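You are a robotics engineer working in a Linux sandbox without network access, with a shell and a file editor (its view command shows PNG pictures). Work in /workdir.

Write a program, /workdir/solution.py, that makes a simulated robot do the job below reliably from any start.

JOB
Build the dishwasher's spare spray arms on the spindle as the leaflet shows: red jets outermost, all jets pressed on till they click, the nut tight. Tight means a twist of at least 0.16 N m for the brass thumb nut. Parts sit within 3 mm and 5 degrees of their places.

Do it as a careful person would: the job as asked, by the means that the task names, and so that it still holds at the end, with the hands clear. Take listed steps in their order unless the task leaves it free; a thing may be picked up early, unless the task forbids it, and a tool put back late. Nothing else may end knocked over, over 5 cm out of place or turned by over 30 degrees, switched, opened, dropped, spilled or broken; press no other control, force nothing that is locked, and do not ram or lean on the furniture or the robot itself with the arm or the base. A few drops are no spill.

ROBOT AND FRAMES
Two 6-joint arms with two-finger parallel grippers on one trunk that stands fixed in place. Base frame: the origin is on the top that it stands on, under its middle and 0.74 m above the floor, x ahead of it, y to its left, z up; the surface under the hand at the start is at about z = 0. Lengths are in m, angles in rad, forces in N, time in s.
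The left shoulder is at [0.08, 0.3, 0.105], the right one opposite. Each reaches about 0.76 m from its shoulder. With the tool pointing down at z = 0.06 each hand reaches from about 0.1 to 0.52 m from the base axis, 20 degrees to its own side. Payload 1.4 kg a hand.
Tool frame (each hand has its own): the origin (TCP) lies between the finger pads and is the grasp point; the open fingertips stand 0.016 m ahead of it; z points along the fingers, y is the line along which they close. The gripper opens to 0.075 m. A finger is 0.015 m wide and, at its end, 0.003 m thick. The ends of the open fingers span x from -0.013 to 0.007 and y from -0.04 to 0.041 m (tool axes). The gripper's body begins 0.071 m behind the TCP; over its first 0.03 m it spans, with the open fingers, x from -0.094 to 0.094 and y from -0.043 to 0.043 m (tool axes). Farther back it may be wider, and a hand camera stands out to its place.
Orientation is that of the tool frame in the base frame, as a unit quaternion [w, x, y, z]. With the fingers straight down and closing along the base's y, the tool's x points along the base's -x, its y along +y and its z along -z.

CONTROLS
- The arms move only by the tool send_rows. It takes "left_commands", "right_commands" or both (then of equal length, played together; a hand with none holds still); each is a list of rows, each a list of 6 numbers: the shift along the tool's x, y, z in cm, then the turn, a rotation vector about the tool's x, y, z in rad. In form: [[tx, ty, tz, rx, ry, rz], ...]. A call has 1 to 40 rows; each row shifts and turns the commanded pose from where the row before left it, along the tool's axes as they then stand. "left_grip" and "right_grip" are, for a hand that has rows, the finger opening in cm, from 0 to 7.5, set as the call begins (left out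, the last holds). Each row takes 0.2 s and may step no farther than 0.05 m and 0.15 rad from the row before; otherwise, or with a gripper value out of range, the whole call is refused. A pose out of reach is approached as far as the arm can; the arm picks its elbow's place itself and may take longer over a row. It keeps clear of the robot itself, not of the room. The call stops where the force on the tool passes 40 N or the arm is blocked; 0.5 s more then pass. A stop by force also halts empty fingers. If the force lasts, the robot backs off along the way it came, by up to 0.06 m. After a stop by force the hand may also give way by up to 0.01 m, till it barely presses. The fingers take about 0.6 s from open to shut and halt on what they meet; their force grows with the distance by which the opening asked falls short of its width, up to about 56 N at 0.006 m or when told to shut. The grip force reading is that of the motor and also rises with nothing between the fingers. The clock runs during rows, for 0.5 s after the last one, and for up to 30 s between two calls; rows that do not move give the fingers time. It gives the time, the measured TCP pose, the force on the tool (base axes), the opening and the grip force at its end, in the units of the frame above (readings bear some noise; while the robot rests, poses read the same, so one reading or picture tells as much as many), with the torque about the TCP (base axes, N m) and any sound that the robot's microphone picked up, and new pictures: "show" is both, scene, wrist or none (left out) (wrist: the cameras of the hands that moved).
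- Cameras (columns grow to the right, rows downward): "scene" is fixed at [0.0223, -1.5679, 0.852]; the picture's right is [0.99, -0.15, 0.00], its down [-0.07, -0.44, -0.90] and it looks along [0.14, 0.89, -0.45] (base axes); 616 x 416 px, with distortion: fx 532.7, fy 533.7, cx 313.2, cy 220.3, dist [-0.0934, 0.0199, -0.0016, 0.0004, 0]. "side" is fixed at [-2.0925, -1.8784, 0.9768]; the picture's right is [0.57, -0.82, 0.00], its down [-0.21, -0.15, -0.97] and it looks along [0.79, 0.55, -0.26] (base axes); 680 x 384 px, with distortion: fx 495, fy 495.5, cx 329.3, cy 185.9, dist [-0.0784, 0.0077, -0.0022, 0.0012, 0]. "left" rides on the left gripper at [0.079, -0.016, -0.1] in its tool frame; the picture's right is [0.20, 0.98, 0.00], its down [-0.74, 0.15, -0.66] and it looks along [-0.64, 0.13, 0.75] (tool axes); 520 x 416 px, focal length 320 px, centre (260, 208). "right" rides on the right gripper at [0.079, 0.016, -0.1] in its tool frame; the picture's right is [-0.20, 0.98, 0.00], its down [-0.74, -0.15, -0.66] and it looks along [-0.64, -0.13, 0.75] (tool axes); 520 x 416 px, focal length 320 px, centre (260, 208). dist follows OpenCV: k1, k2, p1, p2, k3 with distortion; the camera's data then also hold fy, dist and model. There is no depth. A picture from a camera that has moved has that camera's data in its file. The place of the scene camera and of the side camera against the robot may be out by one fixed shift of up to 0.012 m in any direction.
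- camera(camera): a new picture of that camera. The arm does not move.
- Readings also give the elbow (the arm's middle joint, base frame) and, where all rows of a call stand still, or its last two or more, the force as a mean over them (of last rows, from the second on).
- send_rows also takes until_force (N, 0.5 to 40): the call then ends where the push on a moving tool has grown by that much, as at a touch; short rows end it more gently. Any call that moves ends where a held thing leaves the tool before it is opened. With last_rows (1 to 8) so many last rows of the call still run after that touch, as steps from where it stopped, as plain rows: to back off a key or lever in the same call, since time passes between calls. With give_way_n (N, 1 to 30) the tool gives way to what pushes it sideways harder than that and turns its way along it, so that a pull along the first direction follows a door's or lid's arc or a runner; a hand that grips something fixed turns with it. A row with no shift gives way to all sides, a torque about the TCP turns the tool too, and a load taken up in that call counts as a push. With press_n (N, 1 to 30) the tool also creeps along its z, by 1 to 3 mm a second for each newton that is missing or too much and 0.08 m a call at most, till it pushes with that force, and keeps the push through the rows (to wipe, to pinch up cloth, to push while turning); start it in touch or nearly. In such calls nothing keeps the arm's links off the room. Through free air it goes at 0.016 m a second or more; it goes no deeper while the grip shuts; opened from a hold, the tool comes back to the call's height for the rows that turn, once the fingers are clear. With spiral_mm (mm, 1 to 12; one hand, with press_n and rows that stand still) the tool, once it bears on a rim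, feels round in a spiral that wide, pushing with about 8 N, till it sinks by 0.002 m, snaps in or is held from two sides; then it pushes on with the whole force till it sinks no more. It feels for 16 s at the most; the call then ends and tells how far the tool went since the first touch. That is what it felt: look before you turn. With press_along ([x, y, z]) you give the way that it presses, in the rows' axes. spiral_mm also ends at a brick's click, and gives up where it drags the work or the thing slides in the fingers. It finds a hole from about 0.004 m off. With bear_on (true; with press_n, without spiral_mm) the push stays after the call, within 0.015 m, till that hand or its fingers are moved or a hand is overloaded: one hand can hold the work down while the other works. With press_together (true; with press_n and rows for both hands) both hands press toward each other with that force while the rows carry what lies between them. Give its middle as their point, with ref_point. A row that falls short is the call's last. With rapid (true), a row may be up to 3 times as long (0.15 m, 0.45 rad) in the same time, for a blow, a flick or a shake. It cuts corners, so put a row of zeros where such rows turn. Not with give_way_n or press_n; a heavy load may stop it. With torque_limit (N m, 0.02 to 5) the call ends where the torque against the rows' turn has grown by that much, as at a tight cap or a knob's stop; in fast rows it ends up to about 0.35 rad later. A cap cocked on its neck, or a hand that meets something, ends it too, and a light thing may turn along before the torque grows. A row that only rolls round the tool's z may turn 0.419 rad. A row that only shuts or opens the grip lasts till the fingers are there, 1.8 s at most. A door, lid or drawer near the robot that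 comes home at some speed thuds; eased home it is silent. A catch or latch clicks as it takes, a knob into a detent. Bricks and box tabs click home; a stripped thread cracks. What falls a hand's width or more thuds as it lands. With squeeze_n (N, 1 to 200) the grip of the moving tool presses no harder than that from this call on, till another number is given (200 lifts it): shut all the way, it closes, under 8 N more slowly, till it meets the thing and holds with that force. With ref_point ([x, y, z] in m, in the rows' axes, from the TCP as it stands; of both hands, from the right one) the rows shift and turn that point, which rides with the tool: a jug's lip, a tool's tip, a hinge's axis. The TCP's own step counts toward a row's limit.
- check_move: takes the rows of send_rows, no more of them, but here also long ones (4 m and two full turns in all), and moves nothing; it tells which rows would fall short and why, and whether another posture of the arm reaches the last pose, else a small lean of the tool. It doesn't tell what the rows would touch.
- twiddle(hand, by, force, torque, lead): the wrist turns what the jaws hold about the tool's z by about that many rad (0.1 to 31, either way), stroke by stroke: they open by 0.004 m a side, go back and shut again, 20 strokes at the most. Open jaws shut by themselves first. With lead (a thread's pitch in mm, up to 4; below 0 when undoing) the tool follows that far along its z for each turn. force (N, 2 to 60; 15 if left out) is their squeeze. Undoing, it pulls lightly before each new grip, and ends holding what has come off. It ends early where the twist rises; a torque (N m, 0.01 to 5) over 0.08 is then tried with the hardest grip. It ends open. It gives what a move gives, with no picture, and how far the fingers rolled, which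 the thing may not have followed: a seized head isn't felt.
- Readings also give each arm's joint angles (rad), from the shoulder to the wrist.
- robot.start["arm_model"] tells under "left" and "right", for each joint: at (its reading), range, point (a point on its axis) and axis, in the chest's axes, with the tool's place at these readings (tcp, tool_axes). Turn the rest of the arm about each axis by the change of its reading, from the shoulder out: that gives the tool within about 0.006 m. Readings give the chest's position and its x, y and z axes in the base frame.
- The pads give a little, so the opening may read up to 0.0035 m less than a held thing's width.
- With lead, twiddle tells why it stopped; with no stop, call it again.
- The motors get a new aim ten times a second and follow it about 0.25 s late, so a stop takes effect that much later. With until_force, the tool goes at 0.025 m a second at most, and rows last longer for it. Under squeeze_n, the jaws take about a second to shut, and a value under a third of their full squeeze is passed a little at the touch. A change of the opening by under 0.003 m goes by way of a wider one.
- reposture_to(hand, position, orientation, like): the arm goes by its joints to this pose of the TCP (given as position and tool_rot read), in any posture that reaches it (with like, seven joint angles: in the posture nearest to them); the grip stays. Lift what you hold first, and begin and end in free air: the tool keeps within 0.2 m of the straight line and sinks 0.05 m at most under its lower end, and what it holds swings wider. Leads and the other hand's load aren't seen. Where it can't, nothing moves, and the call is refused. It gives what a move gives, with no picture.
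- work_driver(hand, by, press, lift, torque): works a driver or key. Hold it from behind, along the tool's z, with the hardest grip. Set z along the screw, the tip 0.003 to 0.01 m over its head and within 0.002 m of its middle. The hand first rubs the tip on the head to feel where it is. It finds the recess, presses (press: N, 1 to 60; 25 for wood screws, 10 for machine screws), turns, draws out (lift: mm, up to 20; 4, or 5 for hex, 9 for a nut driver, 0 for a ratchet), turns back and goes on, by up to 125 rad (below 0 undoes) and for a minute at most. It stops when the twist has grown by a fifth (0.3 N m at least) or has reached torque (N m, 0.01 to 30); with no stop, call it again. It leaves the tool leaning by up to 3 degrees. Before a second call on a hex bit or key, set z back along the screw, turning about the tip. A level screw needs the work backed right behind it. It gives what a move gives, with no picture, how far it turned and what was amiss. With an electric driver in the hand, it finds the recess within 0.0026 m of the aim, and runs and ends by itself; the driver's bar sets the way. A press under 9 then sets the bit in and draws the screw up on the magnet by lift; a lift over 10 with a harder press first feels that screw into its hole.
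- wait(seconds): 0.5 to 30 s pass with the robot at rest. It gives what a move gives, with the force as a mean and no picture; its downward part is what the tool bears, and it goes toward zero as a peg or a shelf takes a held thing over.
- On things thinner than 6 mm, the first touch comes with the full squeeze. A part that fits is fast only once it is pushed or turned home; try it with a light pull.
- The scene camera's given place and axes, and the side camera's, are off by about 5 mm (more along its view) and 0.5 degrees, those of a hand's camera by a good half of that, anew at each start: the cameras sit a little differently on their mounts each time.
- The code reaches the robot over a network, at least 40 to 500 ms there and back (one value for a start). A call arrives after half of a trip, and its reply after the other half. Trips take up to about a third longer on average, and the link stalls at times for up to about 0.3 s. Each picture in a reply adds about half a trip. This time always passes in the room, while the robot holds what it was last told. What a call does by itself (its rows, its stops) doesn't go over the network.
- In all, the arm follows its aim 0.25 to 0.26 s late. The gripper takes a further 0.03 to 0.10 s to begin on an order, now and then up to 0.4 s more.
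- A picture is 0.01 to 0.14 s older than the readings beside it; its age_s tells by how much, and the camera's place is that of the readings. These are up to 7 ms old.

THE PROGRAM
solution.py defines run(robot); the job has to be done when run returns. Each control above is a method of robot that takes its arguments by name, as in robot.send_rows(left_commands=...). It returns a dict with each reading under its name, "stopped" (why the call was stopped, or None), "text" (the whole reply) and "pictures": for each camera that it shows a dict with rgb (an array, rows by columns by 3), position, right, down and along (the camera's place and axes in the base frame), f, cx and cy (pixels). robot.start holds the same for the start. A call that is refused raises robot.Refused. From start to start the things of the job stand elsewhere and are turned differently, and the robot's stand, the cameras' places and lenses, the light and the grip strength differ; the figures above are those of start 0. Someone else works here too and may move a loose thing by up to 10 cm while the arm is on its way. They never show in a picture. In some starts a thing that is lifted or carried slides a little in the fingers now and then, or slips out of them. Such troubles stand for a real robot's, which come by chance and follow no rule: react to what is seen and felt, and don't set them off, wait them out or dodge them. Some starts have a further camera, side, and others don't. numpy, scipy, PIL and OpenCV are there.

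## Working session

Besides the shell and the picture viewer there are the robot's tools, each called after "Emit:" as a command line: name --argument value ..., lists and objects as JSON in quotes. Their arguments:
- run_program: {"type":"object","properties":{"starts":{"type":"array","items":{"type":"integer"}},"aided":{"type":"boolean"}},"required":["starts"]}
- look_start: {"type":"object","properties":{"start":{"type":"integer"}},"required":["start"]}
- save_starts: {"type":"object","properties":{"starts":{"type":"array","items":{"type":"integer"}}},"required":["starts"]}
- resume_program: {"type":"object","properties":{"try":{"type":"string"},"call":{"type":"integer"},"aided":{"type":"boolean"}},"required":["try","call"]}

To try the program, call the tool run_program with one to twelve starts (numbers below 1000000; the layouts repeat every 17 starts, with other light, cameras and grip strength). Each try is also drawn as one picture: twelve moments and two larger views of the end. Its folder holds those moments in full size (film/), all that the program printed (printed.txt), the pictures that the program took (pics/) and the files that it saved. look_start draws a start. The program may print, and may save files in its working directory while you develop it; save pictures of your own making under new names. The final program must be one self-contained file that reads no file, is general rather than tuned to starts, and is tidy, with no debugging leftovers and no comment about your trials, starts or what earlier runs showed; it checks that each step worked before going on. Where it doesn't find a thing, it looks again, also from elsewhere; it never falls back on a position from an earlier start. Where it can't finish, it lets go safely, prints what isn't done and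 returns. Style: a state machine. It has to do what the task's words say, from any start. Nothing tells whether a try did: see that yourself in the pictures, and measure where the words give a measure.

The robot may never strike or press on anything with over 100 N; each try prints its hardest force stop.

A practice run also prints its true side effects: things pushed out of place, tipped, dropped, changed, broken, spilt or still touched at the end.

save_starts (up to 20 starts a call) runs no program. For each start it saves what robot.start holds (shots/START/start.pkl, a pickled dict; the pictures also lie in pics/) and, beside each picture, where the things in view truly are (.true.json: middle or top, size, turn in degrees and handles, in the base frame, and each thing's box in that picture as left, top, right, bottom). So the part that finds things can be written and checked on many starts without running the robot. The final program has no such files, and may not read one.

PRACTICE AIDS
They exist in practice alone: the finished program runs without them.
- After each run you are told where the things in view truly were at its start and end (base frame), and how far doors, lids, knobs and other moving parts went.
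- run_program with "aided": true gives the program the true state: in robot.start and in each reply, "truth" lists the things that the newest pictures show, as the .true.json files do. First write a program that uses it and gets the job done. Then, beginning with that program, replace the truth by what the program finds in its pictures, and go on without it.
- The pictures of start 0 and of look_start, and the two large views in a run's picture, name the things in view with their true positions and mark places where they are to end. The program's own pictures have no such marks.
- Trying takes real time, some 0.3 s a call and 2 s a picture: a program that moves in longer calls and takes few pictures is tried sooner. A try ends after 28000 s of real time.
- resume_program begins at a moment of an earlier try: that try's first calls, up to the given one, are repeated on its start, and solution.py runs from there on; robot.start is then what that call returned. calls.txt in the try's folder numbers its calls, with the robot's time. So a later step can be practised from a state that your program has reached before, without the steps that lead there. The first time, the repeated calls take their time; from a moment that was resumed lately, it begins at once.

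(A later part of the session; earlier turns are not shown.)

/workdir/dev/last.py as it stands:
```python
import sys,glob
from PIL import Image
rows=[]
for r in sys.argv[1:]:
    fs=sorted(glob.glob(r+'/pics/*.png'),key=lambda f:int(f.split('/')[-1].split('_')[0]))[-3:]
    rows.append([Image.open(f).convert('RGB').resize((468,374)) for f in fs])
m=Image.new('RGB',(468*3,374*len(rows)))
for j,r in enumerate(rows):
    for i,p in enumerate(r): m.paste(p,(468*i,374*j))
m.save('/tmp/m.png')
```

Emit:
run_program --starts '[160,161,162,163,164,165,166,167,168,169,170,174]' --aided false

```text
start 160: the program ran to its end; ended at 2103 s after 729 calls; force stops 0; side effects: none; picture: runs/047_start160/film.png
truly, at the start (base frame, m): wide wash arm middle [0.272, 0.207, 0.016], turned -91.0 degrees; thin rinse arm middle [0.179, -0.183, 0.01], turned 83.0 degrees; brass thumb nut middle [0.346, -0.183, 0.011], turned 103.0 degrees; wash jet middle [0.354, 0.397, 0.008], turned 36.0 degrees; wash jet middle [0.411, 0.385, 0.011], turned -75.0 degrees; wash jet middle [0.468, 0.223, 0.011], turned 13.0 degrees; wash jet middle [0.412, 0.317, 0.011], turned -11.0 degrees; drive jet middle [0.369, 0.191, 0.011], turned -172.0 degrees; rack tag middle [0.474, 0.453, 0.02], turned -90.0 degrees; push pin middle [0.409, 0.485, 0.024], turned -90.0 degrees; rack tag middle [0.474, 0.495, 0.02], turned -90.0 degrees; top rail middle [0.369, 0.543, 0.009], turned 0.0 degrees; rubber bumper middle [0.369, -0.575, 0.016], turned -90.0 degrees; top rail middle [0.369, 0.595, 0.009], turned 0.0 degrees; spray face middle [0.269, -0.57, 0.008], turned -90.0 degrees; spray arm set leaflet middle [0.636, 0.04, 0.133], turned -90.0 degrees
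truly, at the end (base frame, m): wide wash arm middle [0.389, 0.04, 0.051], turned -90.0 degrees; spacer bush middle [0.389, 0.04, 0.072], turned 36.0 degrees; thin rinse arm middle [0.389, 0.04, 0.09], turned -180.0 degrees; brass thumb nut middle [0.389, 0.04, 0.107], turned 163.0 degrees; wash jet middle [0.389, 0.133, 0.064], turned 31.0 degrees; wash jet middle [0.388, -0.053, 0.064], turned -97.0 degrees; wash jet middle [0.389, -0.015, 0.064], turned -75.0 degrees; wash jet middle [0.389, 0.095, 0.064], turned -102.0 degrees; drive jet middle [0.388, -0.091, 0.064], turned -162.0 degrees; drive jet middle [0.389, 0.171, 0.064], turned 31.0 degrees; rinse jet middle [0.501, 0.04, 0.101], turned 49.0 degrees; rinse jet middle [0.327, 0.04, 0.101], turned 133.0 degrees; rinse jet middle [0.451, 0.04, 0.101], turned 143.0 degrees; face gasket middle [0.179, -0.575, 0.014], turned -90.0 degrees; spray face middle [0.269, -0.57, 0.008], turned -90.0 degrees; top rail middle [0.369, 0.543, 0.009], turned 0.0 degrees
the yellow rinse jet isn't where it was
the yellow rinse jet didn't click
the yellow rinse jet didn't click
stopped: stopped in row 20 (left hand): the held thing left the tool; the commanded pose is now the measured one
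done

start 161: the program ran to its end; ended at 1620 s after 579 calls; force stops 0; side effects: none; picture: runs/047_start161/film.png
truly, at the start (base frame, m): slide ring middle [0.502, -0.012, 0.008], turned -77.0 degrees; wide wash arm middle [0.185, 0.0, 0.015], turned -66.0 degrees; spacer bush middle [0.359, -0.258, 0.011], turned -64.0 degrees; thin rinse arm middle [0.252, -0.365, 0.013], turned 91.0 degrees; brass thumb nut middle [0.401, -0.336, 0.011], turned -117.0 degrees; wash jet middle [0.454, -0.209, 0.011], turned 125.0 degrees; wash jet middle [0.434, -0.259, 0.011], turned 98.0 degrees; wash jet middle [0.468, -0.158, 0.011], turned 98.0 degrees; wash jet middle [0.301, -0.153, 0.011], turned -157.0 degrees; drive jet middle [0.501, 0.084, 0.011], turned 171.0 degrees; rinse jet middle [0.369, -0.401, 0.011], turned 105.0 degrees; rinse jet middle [0.207, -0.414, 0.009], turned 126.0 degrees; rinse jet middle [0.457, -0.044, 0.011], turned 67.0 degrees; rinse jet middle [0.354, -0.503, 0.011], turned 41.0 degrees; push pin middle [0.409, 0.285, 0.024], turned -90.0 degrees; push pin middle [0.359, 0.285, 0.024], turned -90.0 degrees
truly, at the end (base frame, m): slide ring middle [0.389, -0.16, 0.034], turned -78.0 degrees; wide wash arm middle [0.389, -0.16, 0.051], turned -90.0 degrees; spacer bush middle [0.389, -0.16, 0.072], turned -26.0 degrees; thin rinse arm middle [0.389, -0.16, 0.09], turned -179.0 degrees; brass thumb nut middle [0.389, -0.16, 0.107], turned -147.0 degrees; wash jet middle [0.389, -0.215, 0.064], turned -143.0 degrees; wash jet middle [0.388, -0.253, 0.064], turned -169.0 degrees; wash jet middle [0.39, -0.067, 0.064], turned 160.0 degrees; wash jet middle [0.39, -0.105, 0.064], turned -127.0 degrees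; drive jet middle [0.388, -0.291, 0.064], turned -132.0 degrees; drive jet middle [0.39, -0.029, 0.064], turned 119.0 degrees; rinse jet middle [0.327, -0.161, 0.101], turned 128.0 degrees; rinse jet middle [0.277, -0.161, 0.101], turned -167.0 degrees; rinse jet middle [0.451, -0.159, 0.101], turned 71.0 degrees; rinse jet middle [0.501, -0.159, 0.101], turned 77.0 degrees; push pin middle [0.259, 0.285, 0.024], turned -90.0 degrees
done

start 162: the program ran to its end; ended at 1644 s after 613 calls; force stops 0; side effects: none; picture: runs/047_start162/film.png
truly, at the start (base frame, m): slide ring middle [0.454, 0.255, 0.008], turned 77.0 degrees; wide wash arm middle [0.14, 0.075, 0.013], turned -96.0 degrees; spacer bush middle [0.503, -0.366, 0.011], turned 35.0 degrees; thin rinse arm middle [0.508, -0.31, 0.013], turned -177.0 degrees; brass thumb nut middle [0.297, -0.047, 0.011], turned -104.0 degrees; wash jet middle [0.317, 0.088, 0.011], turned -45.0 degrees; wash jet middle [0.505, 0.083, 0.011], turned 117.0 degrees; wash jet middle [0.527, 0.22, 0.01], turned 12.0 degrees; wash jet middle [0.507, -0.084, 0.011], turned -112.0 degrees; drive jet middle [0.5, -0.126, 0.011], turned 40.0 degrees; rinse jet middle [0.367, -0.237, 0.011], turned 134.0 degrees; rinse jet middle [0.34, -0.171, 0.011], turned -174.0 degrees; rinse jet middle [0.231, -0.303, 0.011], turned 158.0 degrees; rinse jet middle [0.169, -0.264, 0.008], turned -123.0 degrees; push pin middle [0.409, 0.385, 0.024], turned -90.0 degrees; push pin middle [0.359, 0.385, 0.024], turned -90.0 degrees
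truly, at the end (base frame, m): slide ring middle [0.389, -0.06, 0.034], turned 21.0 degrees; wide wash arm middle [0.389, -0.06, 0.051], turned -90.0 degrees; spacer bush middle [0.389, -0.06, 0.072], turned 129.0 degrees; thin rinse arm middle [0.389, -0.06, 0.09], turned 179.0 degrees; brass thumb nut middle [0.389, -0.06, 0.107], turned -66.0 degrees; wash jet middle [0.39, -0.153, 0.064], turned -45.0 degrees; wash jet middle [0.389, -0.005, 0.064], turned 65.0 degrees; wash jet middle [0.389, 0.033, 0.064], turned 14.0 degrees; wash jet middle [0.39, -0.115, 0.064], turned -95.0 degrees; drive jet middle [0.388, 0.071, 0.064], turned -27.0 degrees; drive jet middle [0.39, -0.191, 0.064], turned 47.0 degrees; rinse jet middle [0.501, -0.061, 0.101], turned 91.0 degrees; rinse jet middle [0.451, -0.06, 0.101], turned -175.0 degrees; rinse jet middle [0.327, -0.059, 0.101], turned -160.0 degrees; rinse jet middle [0.277, -0.059, 0.101], turned -96.0 degrees; top rail middle [0.369, 0.443, 0.009], turned 0.0 degrees
the slide ring isn't where it was
done

start 163: the program ran to its end; ended at 1891 s after 658 calls; force stops 0; side effects: none; picture: runs/047_start163/film.png
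truly, at the start (base frame, m): slide ring middle [0.388, 0.088, 0.008], turned 34.0 degrees; wide wash arm middle [0.185, 0.033, 0.015], turned 127.0 degrees; spacer bush middle [0.455, -0.157, 0.011], turned 171.0 degrees; thin rinse arm middle [0.253, -0.25, 0.013], turned -170.0 degrees; brass thumb nut middle [0.329, -0.502, 0.011], turned -18.0 degrees; wash jet middle [0.469, -0.024, 0.011], turned -90.0 degrees; wash jet middle [0.504, -0.253, 0.011], turned -161.0 degrees; wash jet middle [0.411, 0.01, 0.011], turned 167.0 degrees; wash jet middle [0.368, -0.044, 0.011], turned -120.0 degrees; drive jet middle [0.42, -0.231, 0.011], turned 155.0 degrees; drive jet middle [0.488, 0.163, 0.011], turned -93.0 degrees; rinse jet middle [0.331, -0.182, 0.011], turned 120.0 degrees; rinse jet middle [0.44, -0.301, 0.011], turned -178.0 degrees; rinse jet middle [0.273, -0.485, 0.011], turned 9.0 degrees; rinse jet middle [0.399, -0.492, 0.011], turned -155.0 degrees; push pin middle [0.409, 0.285, 0.024], turned -90.0 degrees
truly, at the end (base frame, m): slide ring middle [0.389, -0.16, 0.034], turned -3.0 degrees; wide wash arm middle [0.389, -0.16, 0.051], turned 89.0 degrees; spacer bush middle [0.389, -0.16, 0.072], turned -167.0 degrees; thin rinse arm middle [0.389, -0.16, 0.09], turned -180.0 degrees; brass thumb nut middle [0.389, -0.16, 0.107], turned 88.0 degrees; wash jet middle [0.39, -0.105, 0.064], turned -17.0 degrees; wash jet middle [0.388, -0.215, 0.064], turned -121.0 degrees; wash jet middle [0.39, -0.067, 0.064], turned -156.0 degrees; wash jet middle [0.388, -0.253, 0.064], turned -69.0 degrees; drive jet middle [0.388, -0.291, 0.064], turned -70.0 degrees; rinse jet middle [0.501, -0.16, 0.101], turned 118.0 degrees; rinse jet middle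 [0.277, -0.16, 0.101], turned -165.0 degrees; rinse jet middle [0.451, -0.16, 0.101], turned 32.0 degrees; top rail middle [0.369, 0.395, 0.009], turned 0.0 degrees; shot glass rack middle [0.369, 0.57, 0.033], turned -90.0 degrees; face gasket middle [0.179, -0.775, 0.014], turned -90.0 degrees
stopped: stopped in row 8 (right hand): the held thing left the tool; the commanded pose is now the measured one
the yellow rinse jet has slipped from the fingers
the blue wash jet isn't where it was
done

start 164: the program ran to its end; ended at 1495 s after 570 calls; force stops 0; side effects: none; picture: runs/047_start164/film.png
truly, at the start (base frame, m): slide ring middle [0.448, -0.124, 0.008], turned 106.0 degrees; wide wash arm middle [0.185, -0.117, 0.016], turned -163.0 degrees; spacer bush middle [0.344, -0.315, 0.011], turned 48.0 degrees; thin rinse arm middle [0.185, -0.482, 0.012], turned 62.0 degrees; brass thumb nut middle [0.495, -0.526, 0.011], turned -77.0 degrees; wash jet middle [0.391, -0.157, 0.011], turned 94.0 degrees; wash jet middle [0.456, -0.285, 0.011], turned 154.0 degrees; drive jet middle [0.472, -0.186, 0.011], turned 29.0 degrees; rinse jet middle [0.379, -0.445, 0.011], turned 68.0 degrees; rinse jet middle [0.395, -0.368, 0.011], turned -52.0 degrees; top rail middle [0.369, 0.295, 0.009], turned 0.0 degrees; top rail middle [0.369, 0.243, 0.009], turned 0.0 degrees; push pin middle [0.409, 0.185, 0.024], turned -90.0 degrees; push pin middle [0.359, 0.185, 0.024], turned -90.0 degrees; rack tag middle [0.474, 0.195, 0.02], turned -90.0 degrees; rack tag middle [0.474, 0.153, 0.02], turned -90.0 degrees
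truly, at the end (base frame, m): slide ring middle [0.389, -0.26, 0.034], turned 83.0 degrees; wide wash arm middle [0.389, -0.26, 0.051], turned -90.0 degrees; spacer bush middle [0.389, -0.26, 0.072], turned 45.0 degrees; thin rinse arm middle [0.389, -0.26, 0.09], turned 179.0 degrees; brass thumb nut middle [0.389, -0.26, 0.107], turned -17.0 degrees; wash jet middle [0.39, -0.353, 0.064], turned -85.0 degrees; wash jet middle [0.389, -0.315, 0.064], turned 116.0 degrees; drive jet middle [0.39, -0.391, 0.064], turned -69.0 degrees; drive jet middle [0.389, -0.129, 0.064], turned -60.0 degrees; rinse jet middle [0.277, -0.259, 0.101], turned -123.0 degrees; rinse jet middle [0.501, -0.261, 0.101], turned 82.0 degrees; rinse jet middle [0.327, -0.259, 0.101], turned -59.0 degrees; shot glass rack middle [0.369, 0.47, 0.033], turned -90.0 degrees; long divider middle [0.369, 0.645, 0.03], turned 0.0 degrees; top rail middle [0.369, 0.295, 0.009], turned 0.0 degrees; long divider middle [0.369, 0.681, 0.03], turned 0.0 degrees
done

start 165: the program ran to its end; ended at 1701 s after 632 calls; force stops 0; side effects: none; picture: runs/047_start165/film.png
truly, at the start (base frame, m): slide ring middle [0.377, 0.481, 0.008], turned 108.0 degrees; wide wash arm middle [0.165, 0.165, 0.013], turned -83.0 degrees; thin rinse arm middle [0.438, -0.054, 0.013], turned 88.0 degrees; brass thumb nut middle [0.337, 0.215, 0.011], turned 66.0 degrees; wash jet middle [0.387, 0.263, 0.011], turned -7.0 degrees; wash jet middle [0.322, 0.162, 0.011], turned 134.0 degrees; wash jet middle [0.368, 0.06, 0.011], turned -118.0 degrees; wash jet middle [0.424, 0.368, 0.011], turned -4.0 degrees; drive jet middle [0.485, 0.4, 0.011], turned 146.0 degrees; drive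 jet middle [0.484, 0.32, 0.011], turned 166.0 degrees; rinse jet middle [0.29, -0.011, 0.011], turned 67.0 degrees; rinse jet middle [0.346, -0.029, 0.011], turned 136.0 degrees; rinse jet middle [0.459, 0.174, 0.011], turned -114.0 degrees; rinse jet middle [0.514, 0.033, 0.011], turned -106.0 degrees; rubber bumper middle [0.369, -0.475, 0.016], turned -90.0 degrees; spray face middle [0.269, -0.47, 0.008], turned -90.0 degrees
truly, at the end (base frame, m): wide wash arm middle [0.389, 0.14, 0.051], turned -90.0 degrees; spacer bush middle [0.389, 0.14, 0.072], turned -31.0 degrees; thin rinse arm middle [0.389, 0.14, 0.09], turned -180.0 degrees; brass thumb nut middle [0.389, 0.14, 0.107], turned 97.0 degrees; wash jet middle [0.389, 0.233, 0.064], turned -80.0 degrees; wash jet middle [0.389, 0.047, 0.064], turned 58.0 degrees; wash jet middle [0.389, 0.085, 0.064], turned -134.0 degrees; wash jet middle [0.389, 0.195, 0.064], turned -116.0 degrees; drive jet middle [0.389, 0.271, 0.064], turned 40.0 degrees; drive jet middle [0.389, 0.009, 0.064], turned 77.0 degrees; rinse jet middle [0.451, 0.141, 0.101], turned 104.0 degrees; rinse jet middle [0.327, 0.14, 0.101], turned -79.0 degrees; rinse jet middle [0.501, 0.141, 0.101], turned -15.0 degrees; rinse jet middle [0.277, 0.139, 0.101], turned -135.0 degrees; face gasket middle [0.179, -0.475, 0.014], turned -90.0 degrees; spray face middle [0.269, -0.47, 0.008], turned -90.0 degrees
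the spacer bush isn't where it was
the yellow rinse jet didn't click
done

start 166: the program ran to its end; ended at 1766 s after 638 calls; force stops 0; side effects: none; picture: runs/047_start166/film.png
truly, at the start (base frame, m): slide ring middle [0.367, 0.334, 0.008], turned 62.0 degrees; wide wash arm middle [0.13, 0.115, 0.015], turned 3.0 degrees; thin rinse arm middle [0.152, -0.087, 0.013], turned 2.0 degrees; brass thumb nut middle [0.255, -0.023, 0.011], turned -176.0 degrees; wash jet middle [0.497, 0.27, 0.008], turned 132.0 degrees; wash jet middle [0.408, 0.268, 0.011], turned -126.0 degrees; rinse jet middle [0.478, -0.274, 0.009], turned 28.0 degrees; rack tag middle [0.424, 0.403, 0.02], turned -90.0 degrees; push pin middle [0.359, 0.435, 0.024], turned -90.0 degrees; rack tag middle [0.424, 0.445, 0.02], turned -90.0 degrees; top rail middle [0.319, 0.493, 0.009], turned 0.0 degrees; top rail middle [0.319, 0.545, 0.009], turned 0.0 degrees; spray arm set leaflet middle [0.586, -0.01, 0.133], turned -90.0 degrees; rubber bumper middle [0.319, -0.625, 0.016], turned -90.0 degrees; spray face middle [0.219, -0.62, 0.008], turned -90.0 degrees; face gasket middle [0.129, -0.625, 0.014], turned -90.0 degrees
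truly, at the end (base frame, m): slide ring middle [0.339, -0.01, 0.034], turned -43.0 degrees; wide wash arm middle [0.339, -0.01, 0.051], turned 90.0 degrees; spacer bush middle [0.339, -0.01, 0.072], turned 0.0 degrees; thin rinse arm middle [0.339, -0.01, 0.09], turned 0.0 degrees; brass thumb nut middle [0.339, -0.01, 0.107], turned 89.0 degrees; wash jet middle [0.339, -0.065, 0.064], turned 154.0 degrees; wash jet middle [0.339, 0.083, 0.064], turned -24.0 degrees; wash jet middle [0.339, -0.103, 0.064], turned 150.0 degrees; drive jet middle [0.338, -0.141, 0.064], turned 133.0 degrees; drive jet middle [0.34, 0.121, 0.064], turned -95.0 degrees; rinse jet middle [0.227, -0.01, 0.101], turned 173.0 degrees; rinse jet middle [0.401, -0.01, 0.101], turned 49.0 degrees; rinse jet middle [0.277, -0.01, 0.101], turned 79.0 degrees; top rail middle [0.319, 0.493, 0.009], turned 0.0 degrees; top rail middle [0.319, 0.545, 0.009], turned 0.0 degrees; spray face middle [0.219, -0.62, 0.008], turned -90.0 degrees
stopped: stopped in row 8 (right hand): the held thing left the tool; the commanded pose is now the measured one
the brass thumb nut has slipped from the fingers
done

start 167: the program ran to its end; ended at 1482 s after 556 calls; force stops 0; side effects: none; picture: runs/047_start167/film.png
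truly, at the start (base frame, m): slide ring middle [0.418, -0.002, 0.008], turned 135.0 degrees; wide wash arm middle [0.236, 0.106, 0.016], turned 2.0 degrees; spacer bush middle [0.151, -0.15, 0.008], turned 16.0 degrees; thin rinse arm middle [0.367, -0.121, 0.013], turned -176.0 degrees; brass thumb nut middle [0.334, -0.218, 0.011], turned -57.0 degrees; wash jet middle [0.356, 0.012, 0.011], turned 21.0 degrees; wash jet middle [0.23, -0.182, 0.011], turned -24.0 degrees; wash jet middle [0.197, 0.208, 0.008], turned 173.0 degrees; wash jet middle [0.423, 0.227, 0.011], turned 139.0 degrees; drive jet middle [0.272, 0.194, 0.011], turned 169.0 degrees; drive jet middle [0.314, 0.028, 0.011], turned -82.0 degrees; rinse jet middle [0.547, -0.295, 0.008], turned 107.0 degrees; rinse jet middle [0.264, -0.252, 0.011], turned -45.0 degrees; rinse jet middle [0.504, -0.205, 0.011], turned 104.0 degrees; rinse jet middle [0.504, -0.43, 0.008], turned 103.0 degrees; push pin middle [0.409, 0.385, 0.024], turned -90.0 degrees
truly, at the end (base frame, m): wide wash arm middle [0.389, -0.06, 0.051], turned 91.0 degrees; spacer bush middle [0.389, -0.06, 0.072], turned 32.0 degrees; thin rinse arm middle [0.389, -0.06, 0.09], turned 180.0 degrees; brass thumb nut middle [0.389, -0.06, 0.107], turned -19.0 degrees; wash jet middle [0.389, -0.005, 0.064], turned -68.0 degrees; wash jet middle [0.39, -0.153, 0.064], turned 67.0 degrees; wash jet middle [0.39, -0.115, 0.064], turned 173.0 degrees; wash jet middle [0.388, 0.033, 0.064], turned 57.0 degrees; drive jet middle [0.388, 0.071, 0.064], turned 102.0 degrees; drive jet middle [0.391, -0.191, 0.064], turned -89.0 degrees; rinse jet middle [0.501, -0.061, 0.101], turned 40.0 degrees; rinse jet middle [0.277, -0.059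, 0.101], turned -40.0 degrees; rinse jet middle [0.451, -0.06, 0.101], turned 65.0 degrees; rinse jet middle [0.327, -0.06, 0.101], turned 117.0 degrees; push pin middle [0.259, 0.385, 0.024], turned -90.0 degrees; push pin middle [0.309, 0.385, 0.024], turned -90.0 degrees
done

start 168: the program ran to its end; ended at 1598 s after 581 calls; force stops 0; side effects: none; picture: runs/047_start168/film.png
truly, at the start (base frame, m): slide ring middle [0.378, 0.195, 0.008], turned 144.0 degrees; wide wash arm middle [0.177, 0.202, 0.016], turned -77.0 degrees; spacer bush middle [0.209, 0.01, 0.011], turned 6.0 degrees; thin rinse arm middle [0.127, -0.134, 0.012], turned -21.0 degrees; brass thumb nut middle [0.388, -0.244, 0.011], turned -33.0 degrees; wash jet middle [0.374, 0.386, 0.011], turned -14.0 degrees; wash jet middle [0.489, 0.337, 0.008], turned -23.0 degrees; drive jet middle [0.377, 0.25, 0.011], turned -115.0 degrees; drive jet middle [0.356, 0.432, 0.011], turned 11.0 degrees; rack tag middle [0.424, 0.503, 0.02], turned -90.0 degrees; rubber bumper middle [0.319, -0.525, 0.016], turned -90.0 degrees; rack tag middle [0.424, 0.545, 0.02], turned -90.0 degrees; spray arm set leaflet middle [0.586, 0.09, 0.133], turned -90.0 degrees; spray face middle [0.219, -0.52, 0.008], turned -90.0 degrees; top rail middle [0.319, 0.593, 0.009], turned 0.0 degrees; face gasket middle [0.129, -0.525, 0.014], turned -90.0 degrees
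truly, at the end (base frame, m): slide ring middle [0.339, 0.09, 0.034], turned 159.0 degrees; wide wash arm middle [0.339, 0.09, 0.051], turned -90.0 degrees; spacer bush middle [0.339, 0.09, 0.072], turned 44.0 degrees; thin rinse arm middle [0.339, 0.09, 0.09], turned 0.0 degrees; brass thumb nut middle [0.339, 0.09, 0.107], turned 60.0 degrees; rinse jet middle [0.401, 0.09, 0.101], turned 51.0 degrees; rinse jet middle [0.451, 0.089, 0.101], turned -37.0 degrees; spray face middle [0.219, -0.52, 0.008], turned -90.0 degrees; face gasket middle [0.129, -0.525, 0.014], turned -90.0 degrees; rubber bumper middle [0.319, -0.525, 0.016], turned -90.0 degrees; top rail middle [0.319, 0.593, 0.009], turned 0.0 degrees; top rail middle [0.319, 0.645, 0.009], turned 0.0 degrees; rack tag middle [0.424, 0.503, 0.02], turned -90.0 degrees; rack tag middle [0.424, 0.545, 0.02], turned -90.0 degrees; shot glass rack middle [0.319, 0.82, 0.033], turned -90.0 degrees; spray valve leaflet middle [0.508, -0.725, 0.133], turned -90.0 degrees
the wide wash arm isn't where it was
stopped: stopped in row 8 (right hand): the held thing left the tool; the commanded pose is now the measured one
the wide wash arm has slipped from the fingers
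the red drive jet doesn't lie as it seemed to
done

start 169: the program ran to its end; ended at 1562 s after 582 calls; force stops 0; side effects: none; picture: runs/047_start169/film.png
truly, at the start (base frame, m): slide ring middle [0.455, 0.02, 0.008], turned -131.0 degrees; wide wash arm middle [0.161, 0.242, 0.013], turned 97.0 degrees; spacer bush middle [0.337, -0.216, 0.011], turned -140.0 degrees; thin rinse arm middle [0.183, -0.151, 0.01], turned -87.0 degrees; brass thumb nut middle [0.284, -0.035, 0.011], turned 156.0 degrees; wash jet middle [0.419, 0.23, 0.011], turned -150.0 degrees; wash jet middle [0.442, 0.079, 0.011], turned 38.0 degrees; wash jet middle [0.278, 0.103, 0.011], turned 6.0 degrees; drive jet middle [0.281, 0.191, 0.011], turned -130.0 degrees; drive jet middle [0.434, -0.042, 0.011], turned 73.0 degrees; rinse jet middle [0.328, -0.032, 0.011], turned 2.0 degrees; rinse jet middle [0.478, -0.166, 0.011], turned 170.0 degrees; rinse jet middle [0.307, -0.11, 0.011], turned 103.0 degrees; rinse jet middle [0.387, -0.051, 0.011], turned 19.0 degrees; rack tag middle [0.474, 0.453, 0.02], turned -90.0 degrees; push pin middle [0.409, 0.485, 0.024], turned -90.0 degrees
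truly, at the end (base frame, m): slide ring middle [0.389, 0.04, 0.034], turned -177.0 degrees; wide wash arm middle [0.389, 0.04, 0.051], turned 90.0 degrees; spacer bush middle [0.389, 0.04, 0.072], turned -133.0 degrees; thin rinse arm middle [0.389, 0.04, 0.09], turned 1.0 degrees; brass thumb nut middle [0.389, 0.04, 0.107], turned -129.0 degrees; wash jet middle [0.389, -0.015, 0.064], turned 158.0 degrees; wash jet middle [0.389, 0.133, 0.064], turned -99.0 degrees; wash jet middle [0.389, -0.053, 0.064], turned 39.0 degrees; wash jet middle [0.389, 0.095, 0.064], turned 22.0 degrees; drive jet middle [0.389, 0.171, 0.064], turned -145.0 degrees; drive jet middle [0.389, -0.091, 0.064], turned -166.0 degrees; rinse jet middle [0.451, 0.04, 0.101], turned 4.0 degrees; rinse jet middle [0.277, 0.038, 0.101], turned -178.0 degrees; rinse jet middle [0.501, 0.041, 0.101], turned 160.0 degrees; face gasket middle [0.179, -0.575, 0.014], turned -90.0 degrees; spray face middle [0.269, -0.57, 0.008], turned -90.0 degrees
done

start 170: the program ran to its end; ended at 1549 s after 541 calls; force stops 0; side effects: none; picture: runs/047_start170/film.png
truly, at the start (base frame, m): slide ring middle [0.399, 0.206, 0.008], turned -128.0 degrees; wide wash arm middle [0.215, 0.001, 0.016], turned 159.0 degrees; spacer bush middle [0.489, -0.436, 0.008], turned 86.0 degrees; thin rinse arm middle [0.17, -0.227, 0.013], turned -94.0 degrees; brass thumb nut middle [0.356, -0.238, 0.011], turned 13.0 degrees; wash jet middle [0.301, 0.184, 0.011], turned 164.0 degrees; wash jet middle [0.439, 0.008, 0.011], turned -169.0 degrees; wash jet middle [0.406, 0.092, 0.011], turned -116.0 degrees; wash jet middle [0.426, -0.176, 0.011], turned 172.0 degrees;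 drive jet middle [0.472, 0.143, 0.011], turned 143.0 degrees; drive jet middle [0.421, -0.125, 0.011], turned -151.0 degrees; rinse jet middle [0.299, -0.452, 0.011], turned 18.0 degrees; rinse jet middle [0.431, -0.079, 0.011], turned 98.0 degrees; rinse jet middle [0.331, -0.417, 0.011], turned 180.0 degrees; rinse jet middle [0.282, -0.39, 0.011], turned -10.0 degrees; rack tag middle [0.424, 0.303, 0.02], turned -90.0 degrees
truly, at the end (base frame, m): slide ring middle [0.339, -0.11, 0.034], turned 165.0 degrees; wide wash arm middle [0.339, -0.11, 0.051], turned 90.0 degrees; spacer bush middle [0.339, -0.11, 0.072], turned 131.0 degrees; thin rinse arm middle [0.339, -0.11, 0.09], turned 179.0 degrees; brass thumb nut middle [0.339, -0.11, 0.107], turned 80.0 degrees; wash jet middle [0.339, -0.055, 0.064], turned 98.0 degrees; wash jet middle [0.339, -0.165, 0.064], turned -163.0 degrees; wash jet middle [0.339, -0.017, 0.064], turned -153.0 degrees; wash jet middle [0.339, -0.203, 0.064], turned -180.0 degrees; drive jet middle [0.338, 0.021, 0.064], turned 31.0 degrees; drive jet middle [0.34, -0.241, 0.064], turned -113.0 degrees; rinse jet middle [0.277, -0.109, 0.101], turned 71.0 degrees; rinse jet middle [0.401, -0.111, 0.101], turned 166.0 degrees; rinse jet middle [0.227, -0.109, 0.101], turned 159.0 degrees; rinse jet middle [0.451, -0.111, 0.101], turned 36.0 degrees; push pin middle [0.209, 0.335, 0.024], turned -90.0 degrees
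done

start 174: the program ran to its end; ended at 1729 s after 627 calls; force stops 0; side effects: none; picture: runs/047_start174/film.png
truly, at the start (base frame, m): slide ring middle [0.331, 0.377, 0.008], turned -8.0 degrees; wide wash arm middle [0.257, 0.211, 0.016], turned -89.0 degrees; spacer bush middle [0.281, -0.046, 0.011], turned -75.0 degrees; thin rinse arm middle [0.209, -0.202, 0.013], turned -179.0 degrees; brass thumb nut middle [0.424, -0.134, 0.011], turned -92.0 degrees; wash jet middle [0.346, -0.011, 0.011], turned -49.0 degrees; wash jet middle [0.304, 0.03, 0.011], turned 176.0 degrees; wash jet middle [0.415, 0.367, 0.011], turned 32.0 degrees; drive jet middle [0.417, 0.229, 0.011], turned -61.0 degrees; drive jet middle [0.448, -0.061, 0.011], turned 9.0 degrees; rinse jet middle [0.336, -0.26, 0.011], turned 174.0 degrees; rack tag middle [0.474, 0.453, 0.02], turned -90.0 degrees; push pin middle [0.409, 0.485, 0.024], turned -90.0 degrees; rack tag middle [0.474, 0.495, 0.02], turned -90.0 degrees; top rail middle [0.369, 0.543, 0.009], turned 0.0 degrees; rubber bumper middle [0.369, -0.575, 0.016], turned -90.0 degrees
truly, at the end (base frame, m): wide wash arm middle [0.389, 0.04, 0.051], turned -90.0 degrees; spacer bush middle [0.389, 0.04, 0.072], turned -119.0 degrees; thin rinse arm middle [0.389, 0.04, 0.09], turned -179.0 degrees; brass thumb nut middle [0.389, 0.04, 0.107], turned -131.0 degrees; wash jet middle [0.389, -0.053, 0.064], turned 148.0 degrees; wash jet middle [0.389, 0.133, 0.064], turned 18.0 degrees; wash jet middle [0.389, -0.015, 0.064], turned -163.0 degrees; wash jet middle [0.389, 0.095, 0.064], turned -60.0 degrees; drive jet middle [0.389, 0.171, 0.064], turned 158.0 degrees; drive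 jet middle [0.389, -0.091, 0.064], turned 101.0 degrees; rinse jet middle [0.327, 0.039, 0.101], turned 82.0 degrees; rinse jet middle [0.277, 0.039, 0.101], turned -177.0 degrees; rinse jet middle [0.451, 0.041, 0.101], turned -53.0 degrees; rinse jet middle [0.501, 0.041, 0.101], turned -140.0 degrees; face gasket middle [0.179, -0.575, 0.014], turned -90.0 degrees; spray face middle [0.269, -0.57, 0.008], turned -90.0 degrees
done
```

```bash
cd /workdir; cp solution.py bak/solution_047_final.py; python3 dev/last.py runs/047_start160 runs/047_start163 runs/047_start164; cp /tmp/m.png /tmp/m1.png; python3 dev/last.py runs/047_start166 runs/047_start168 runs/047_start169; cp /tmp/m.png /tmp/m2.png
```

```text
(no output)
```

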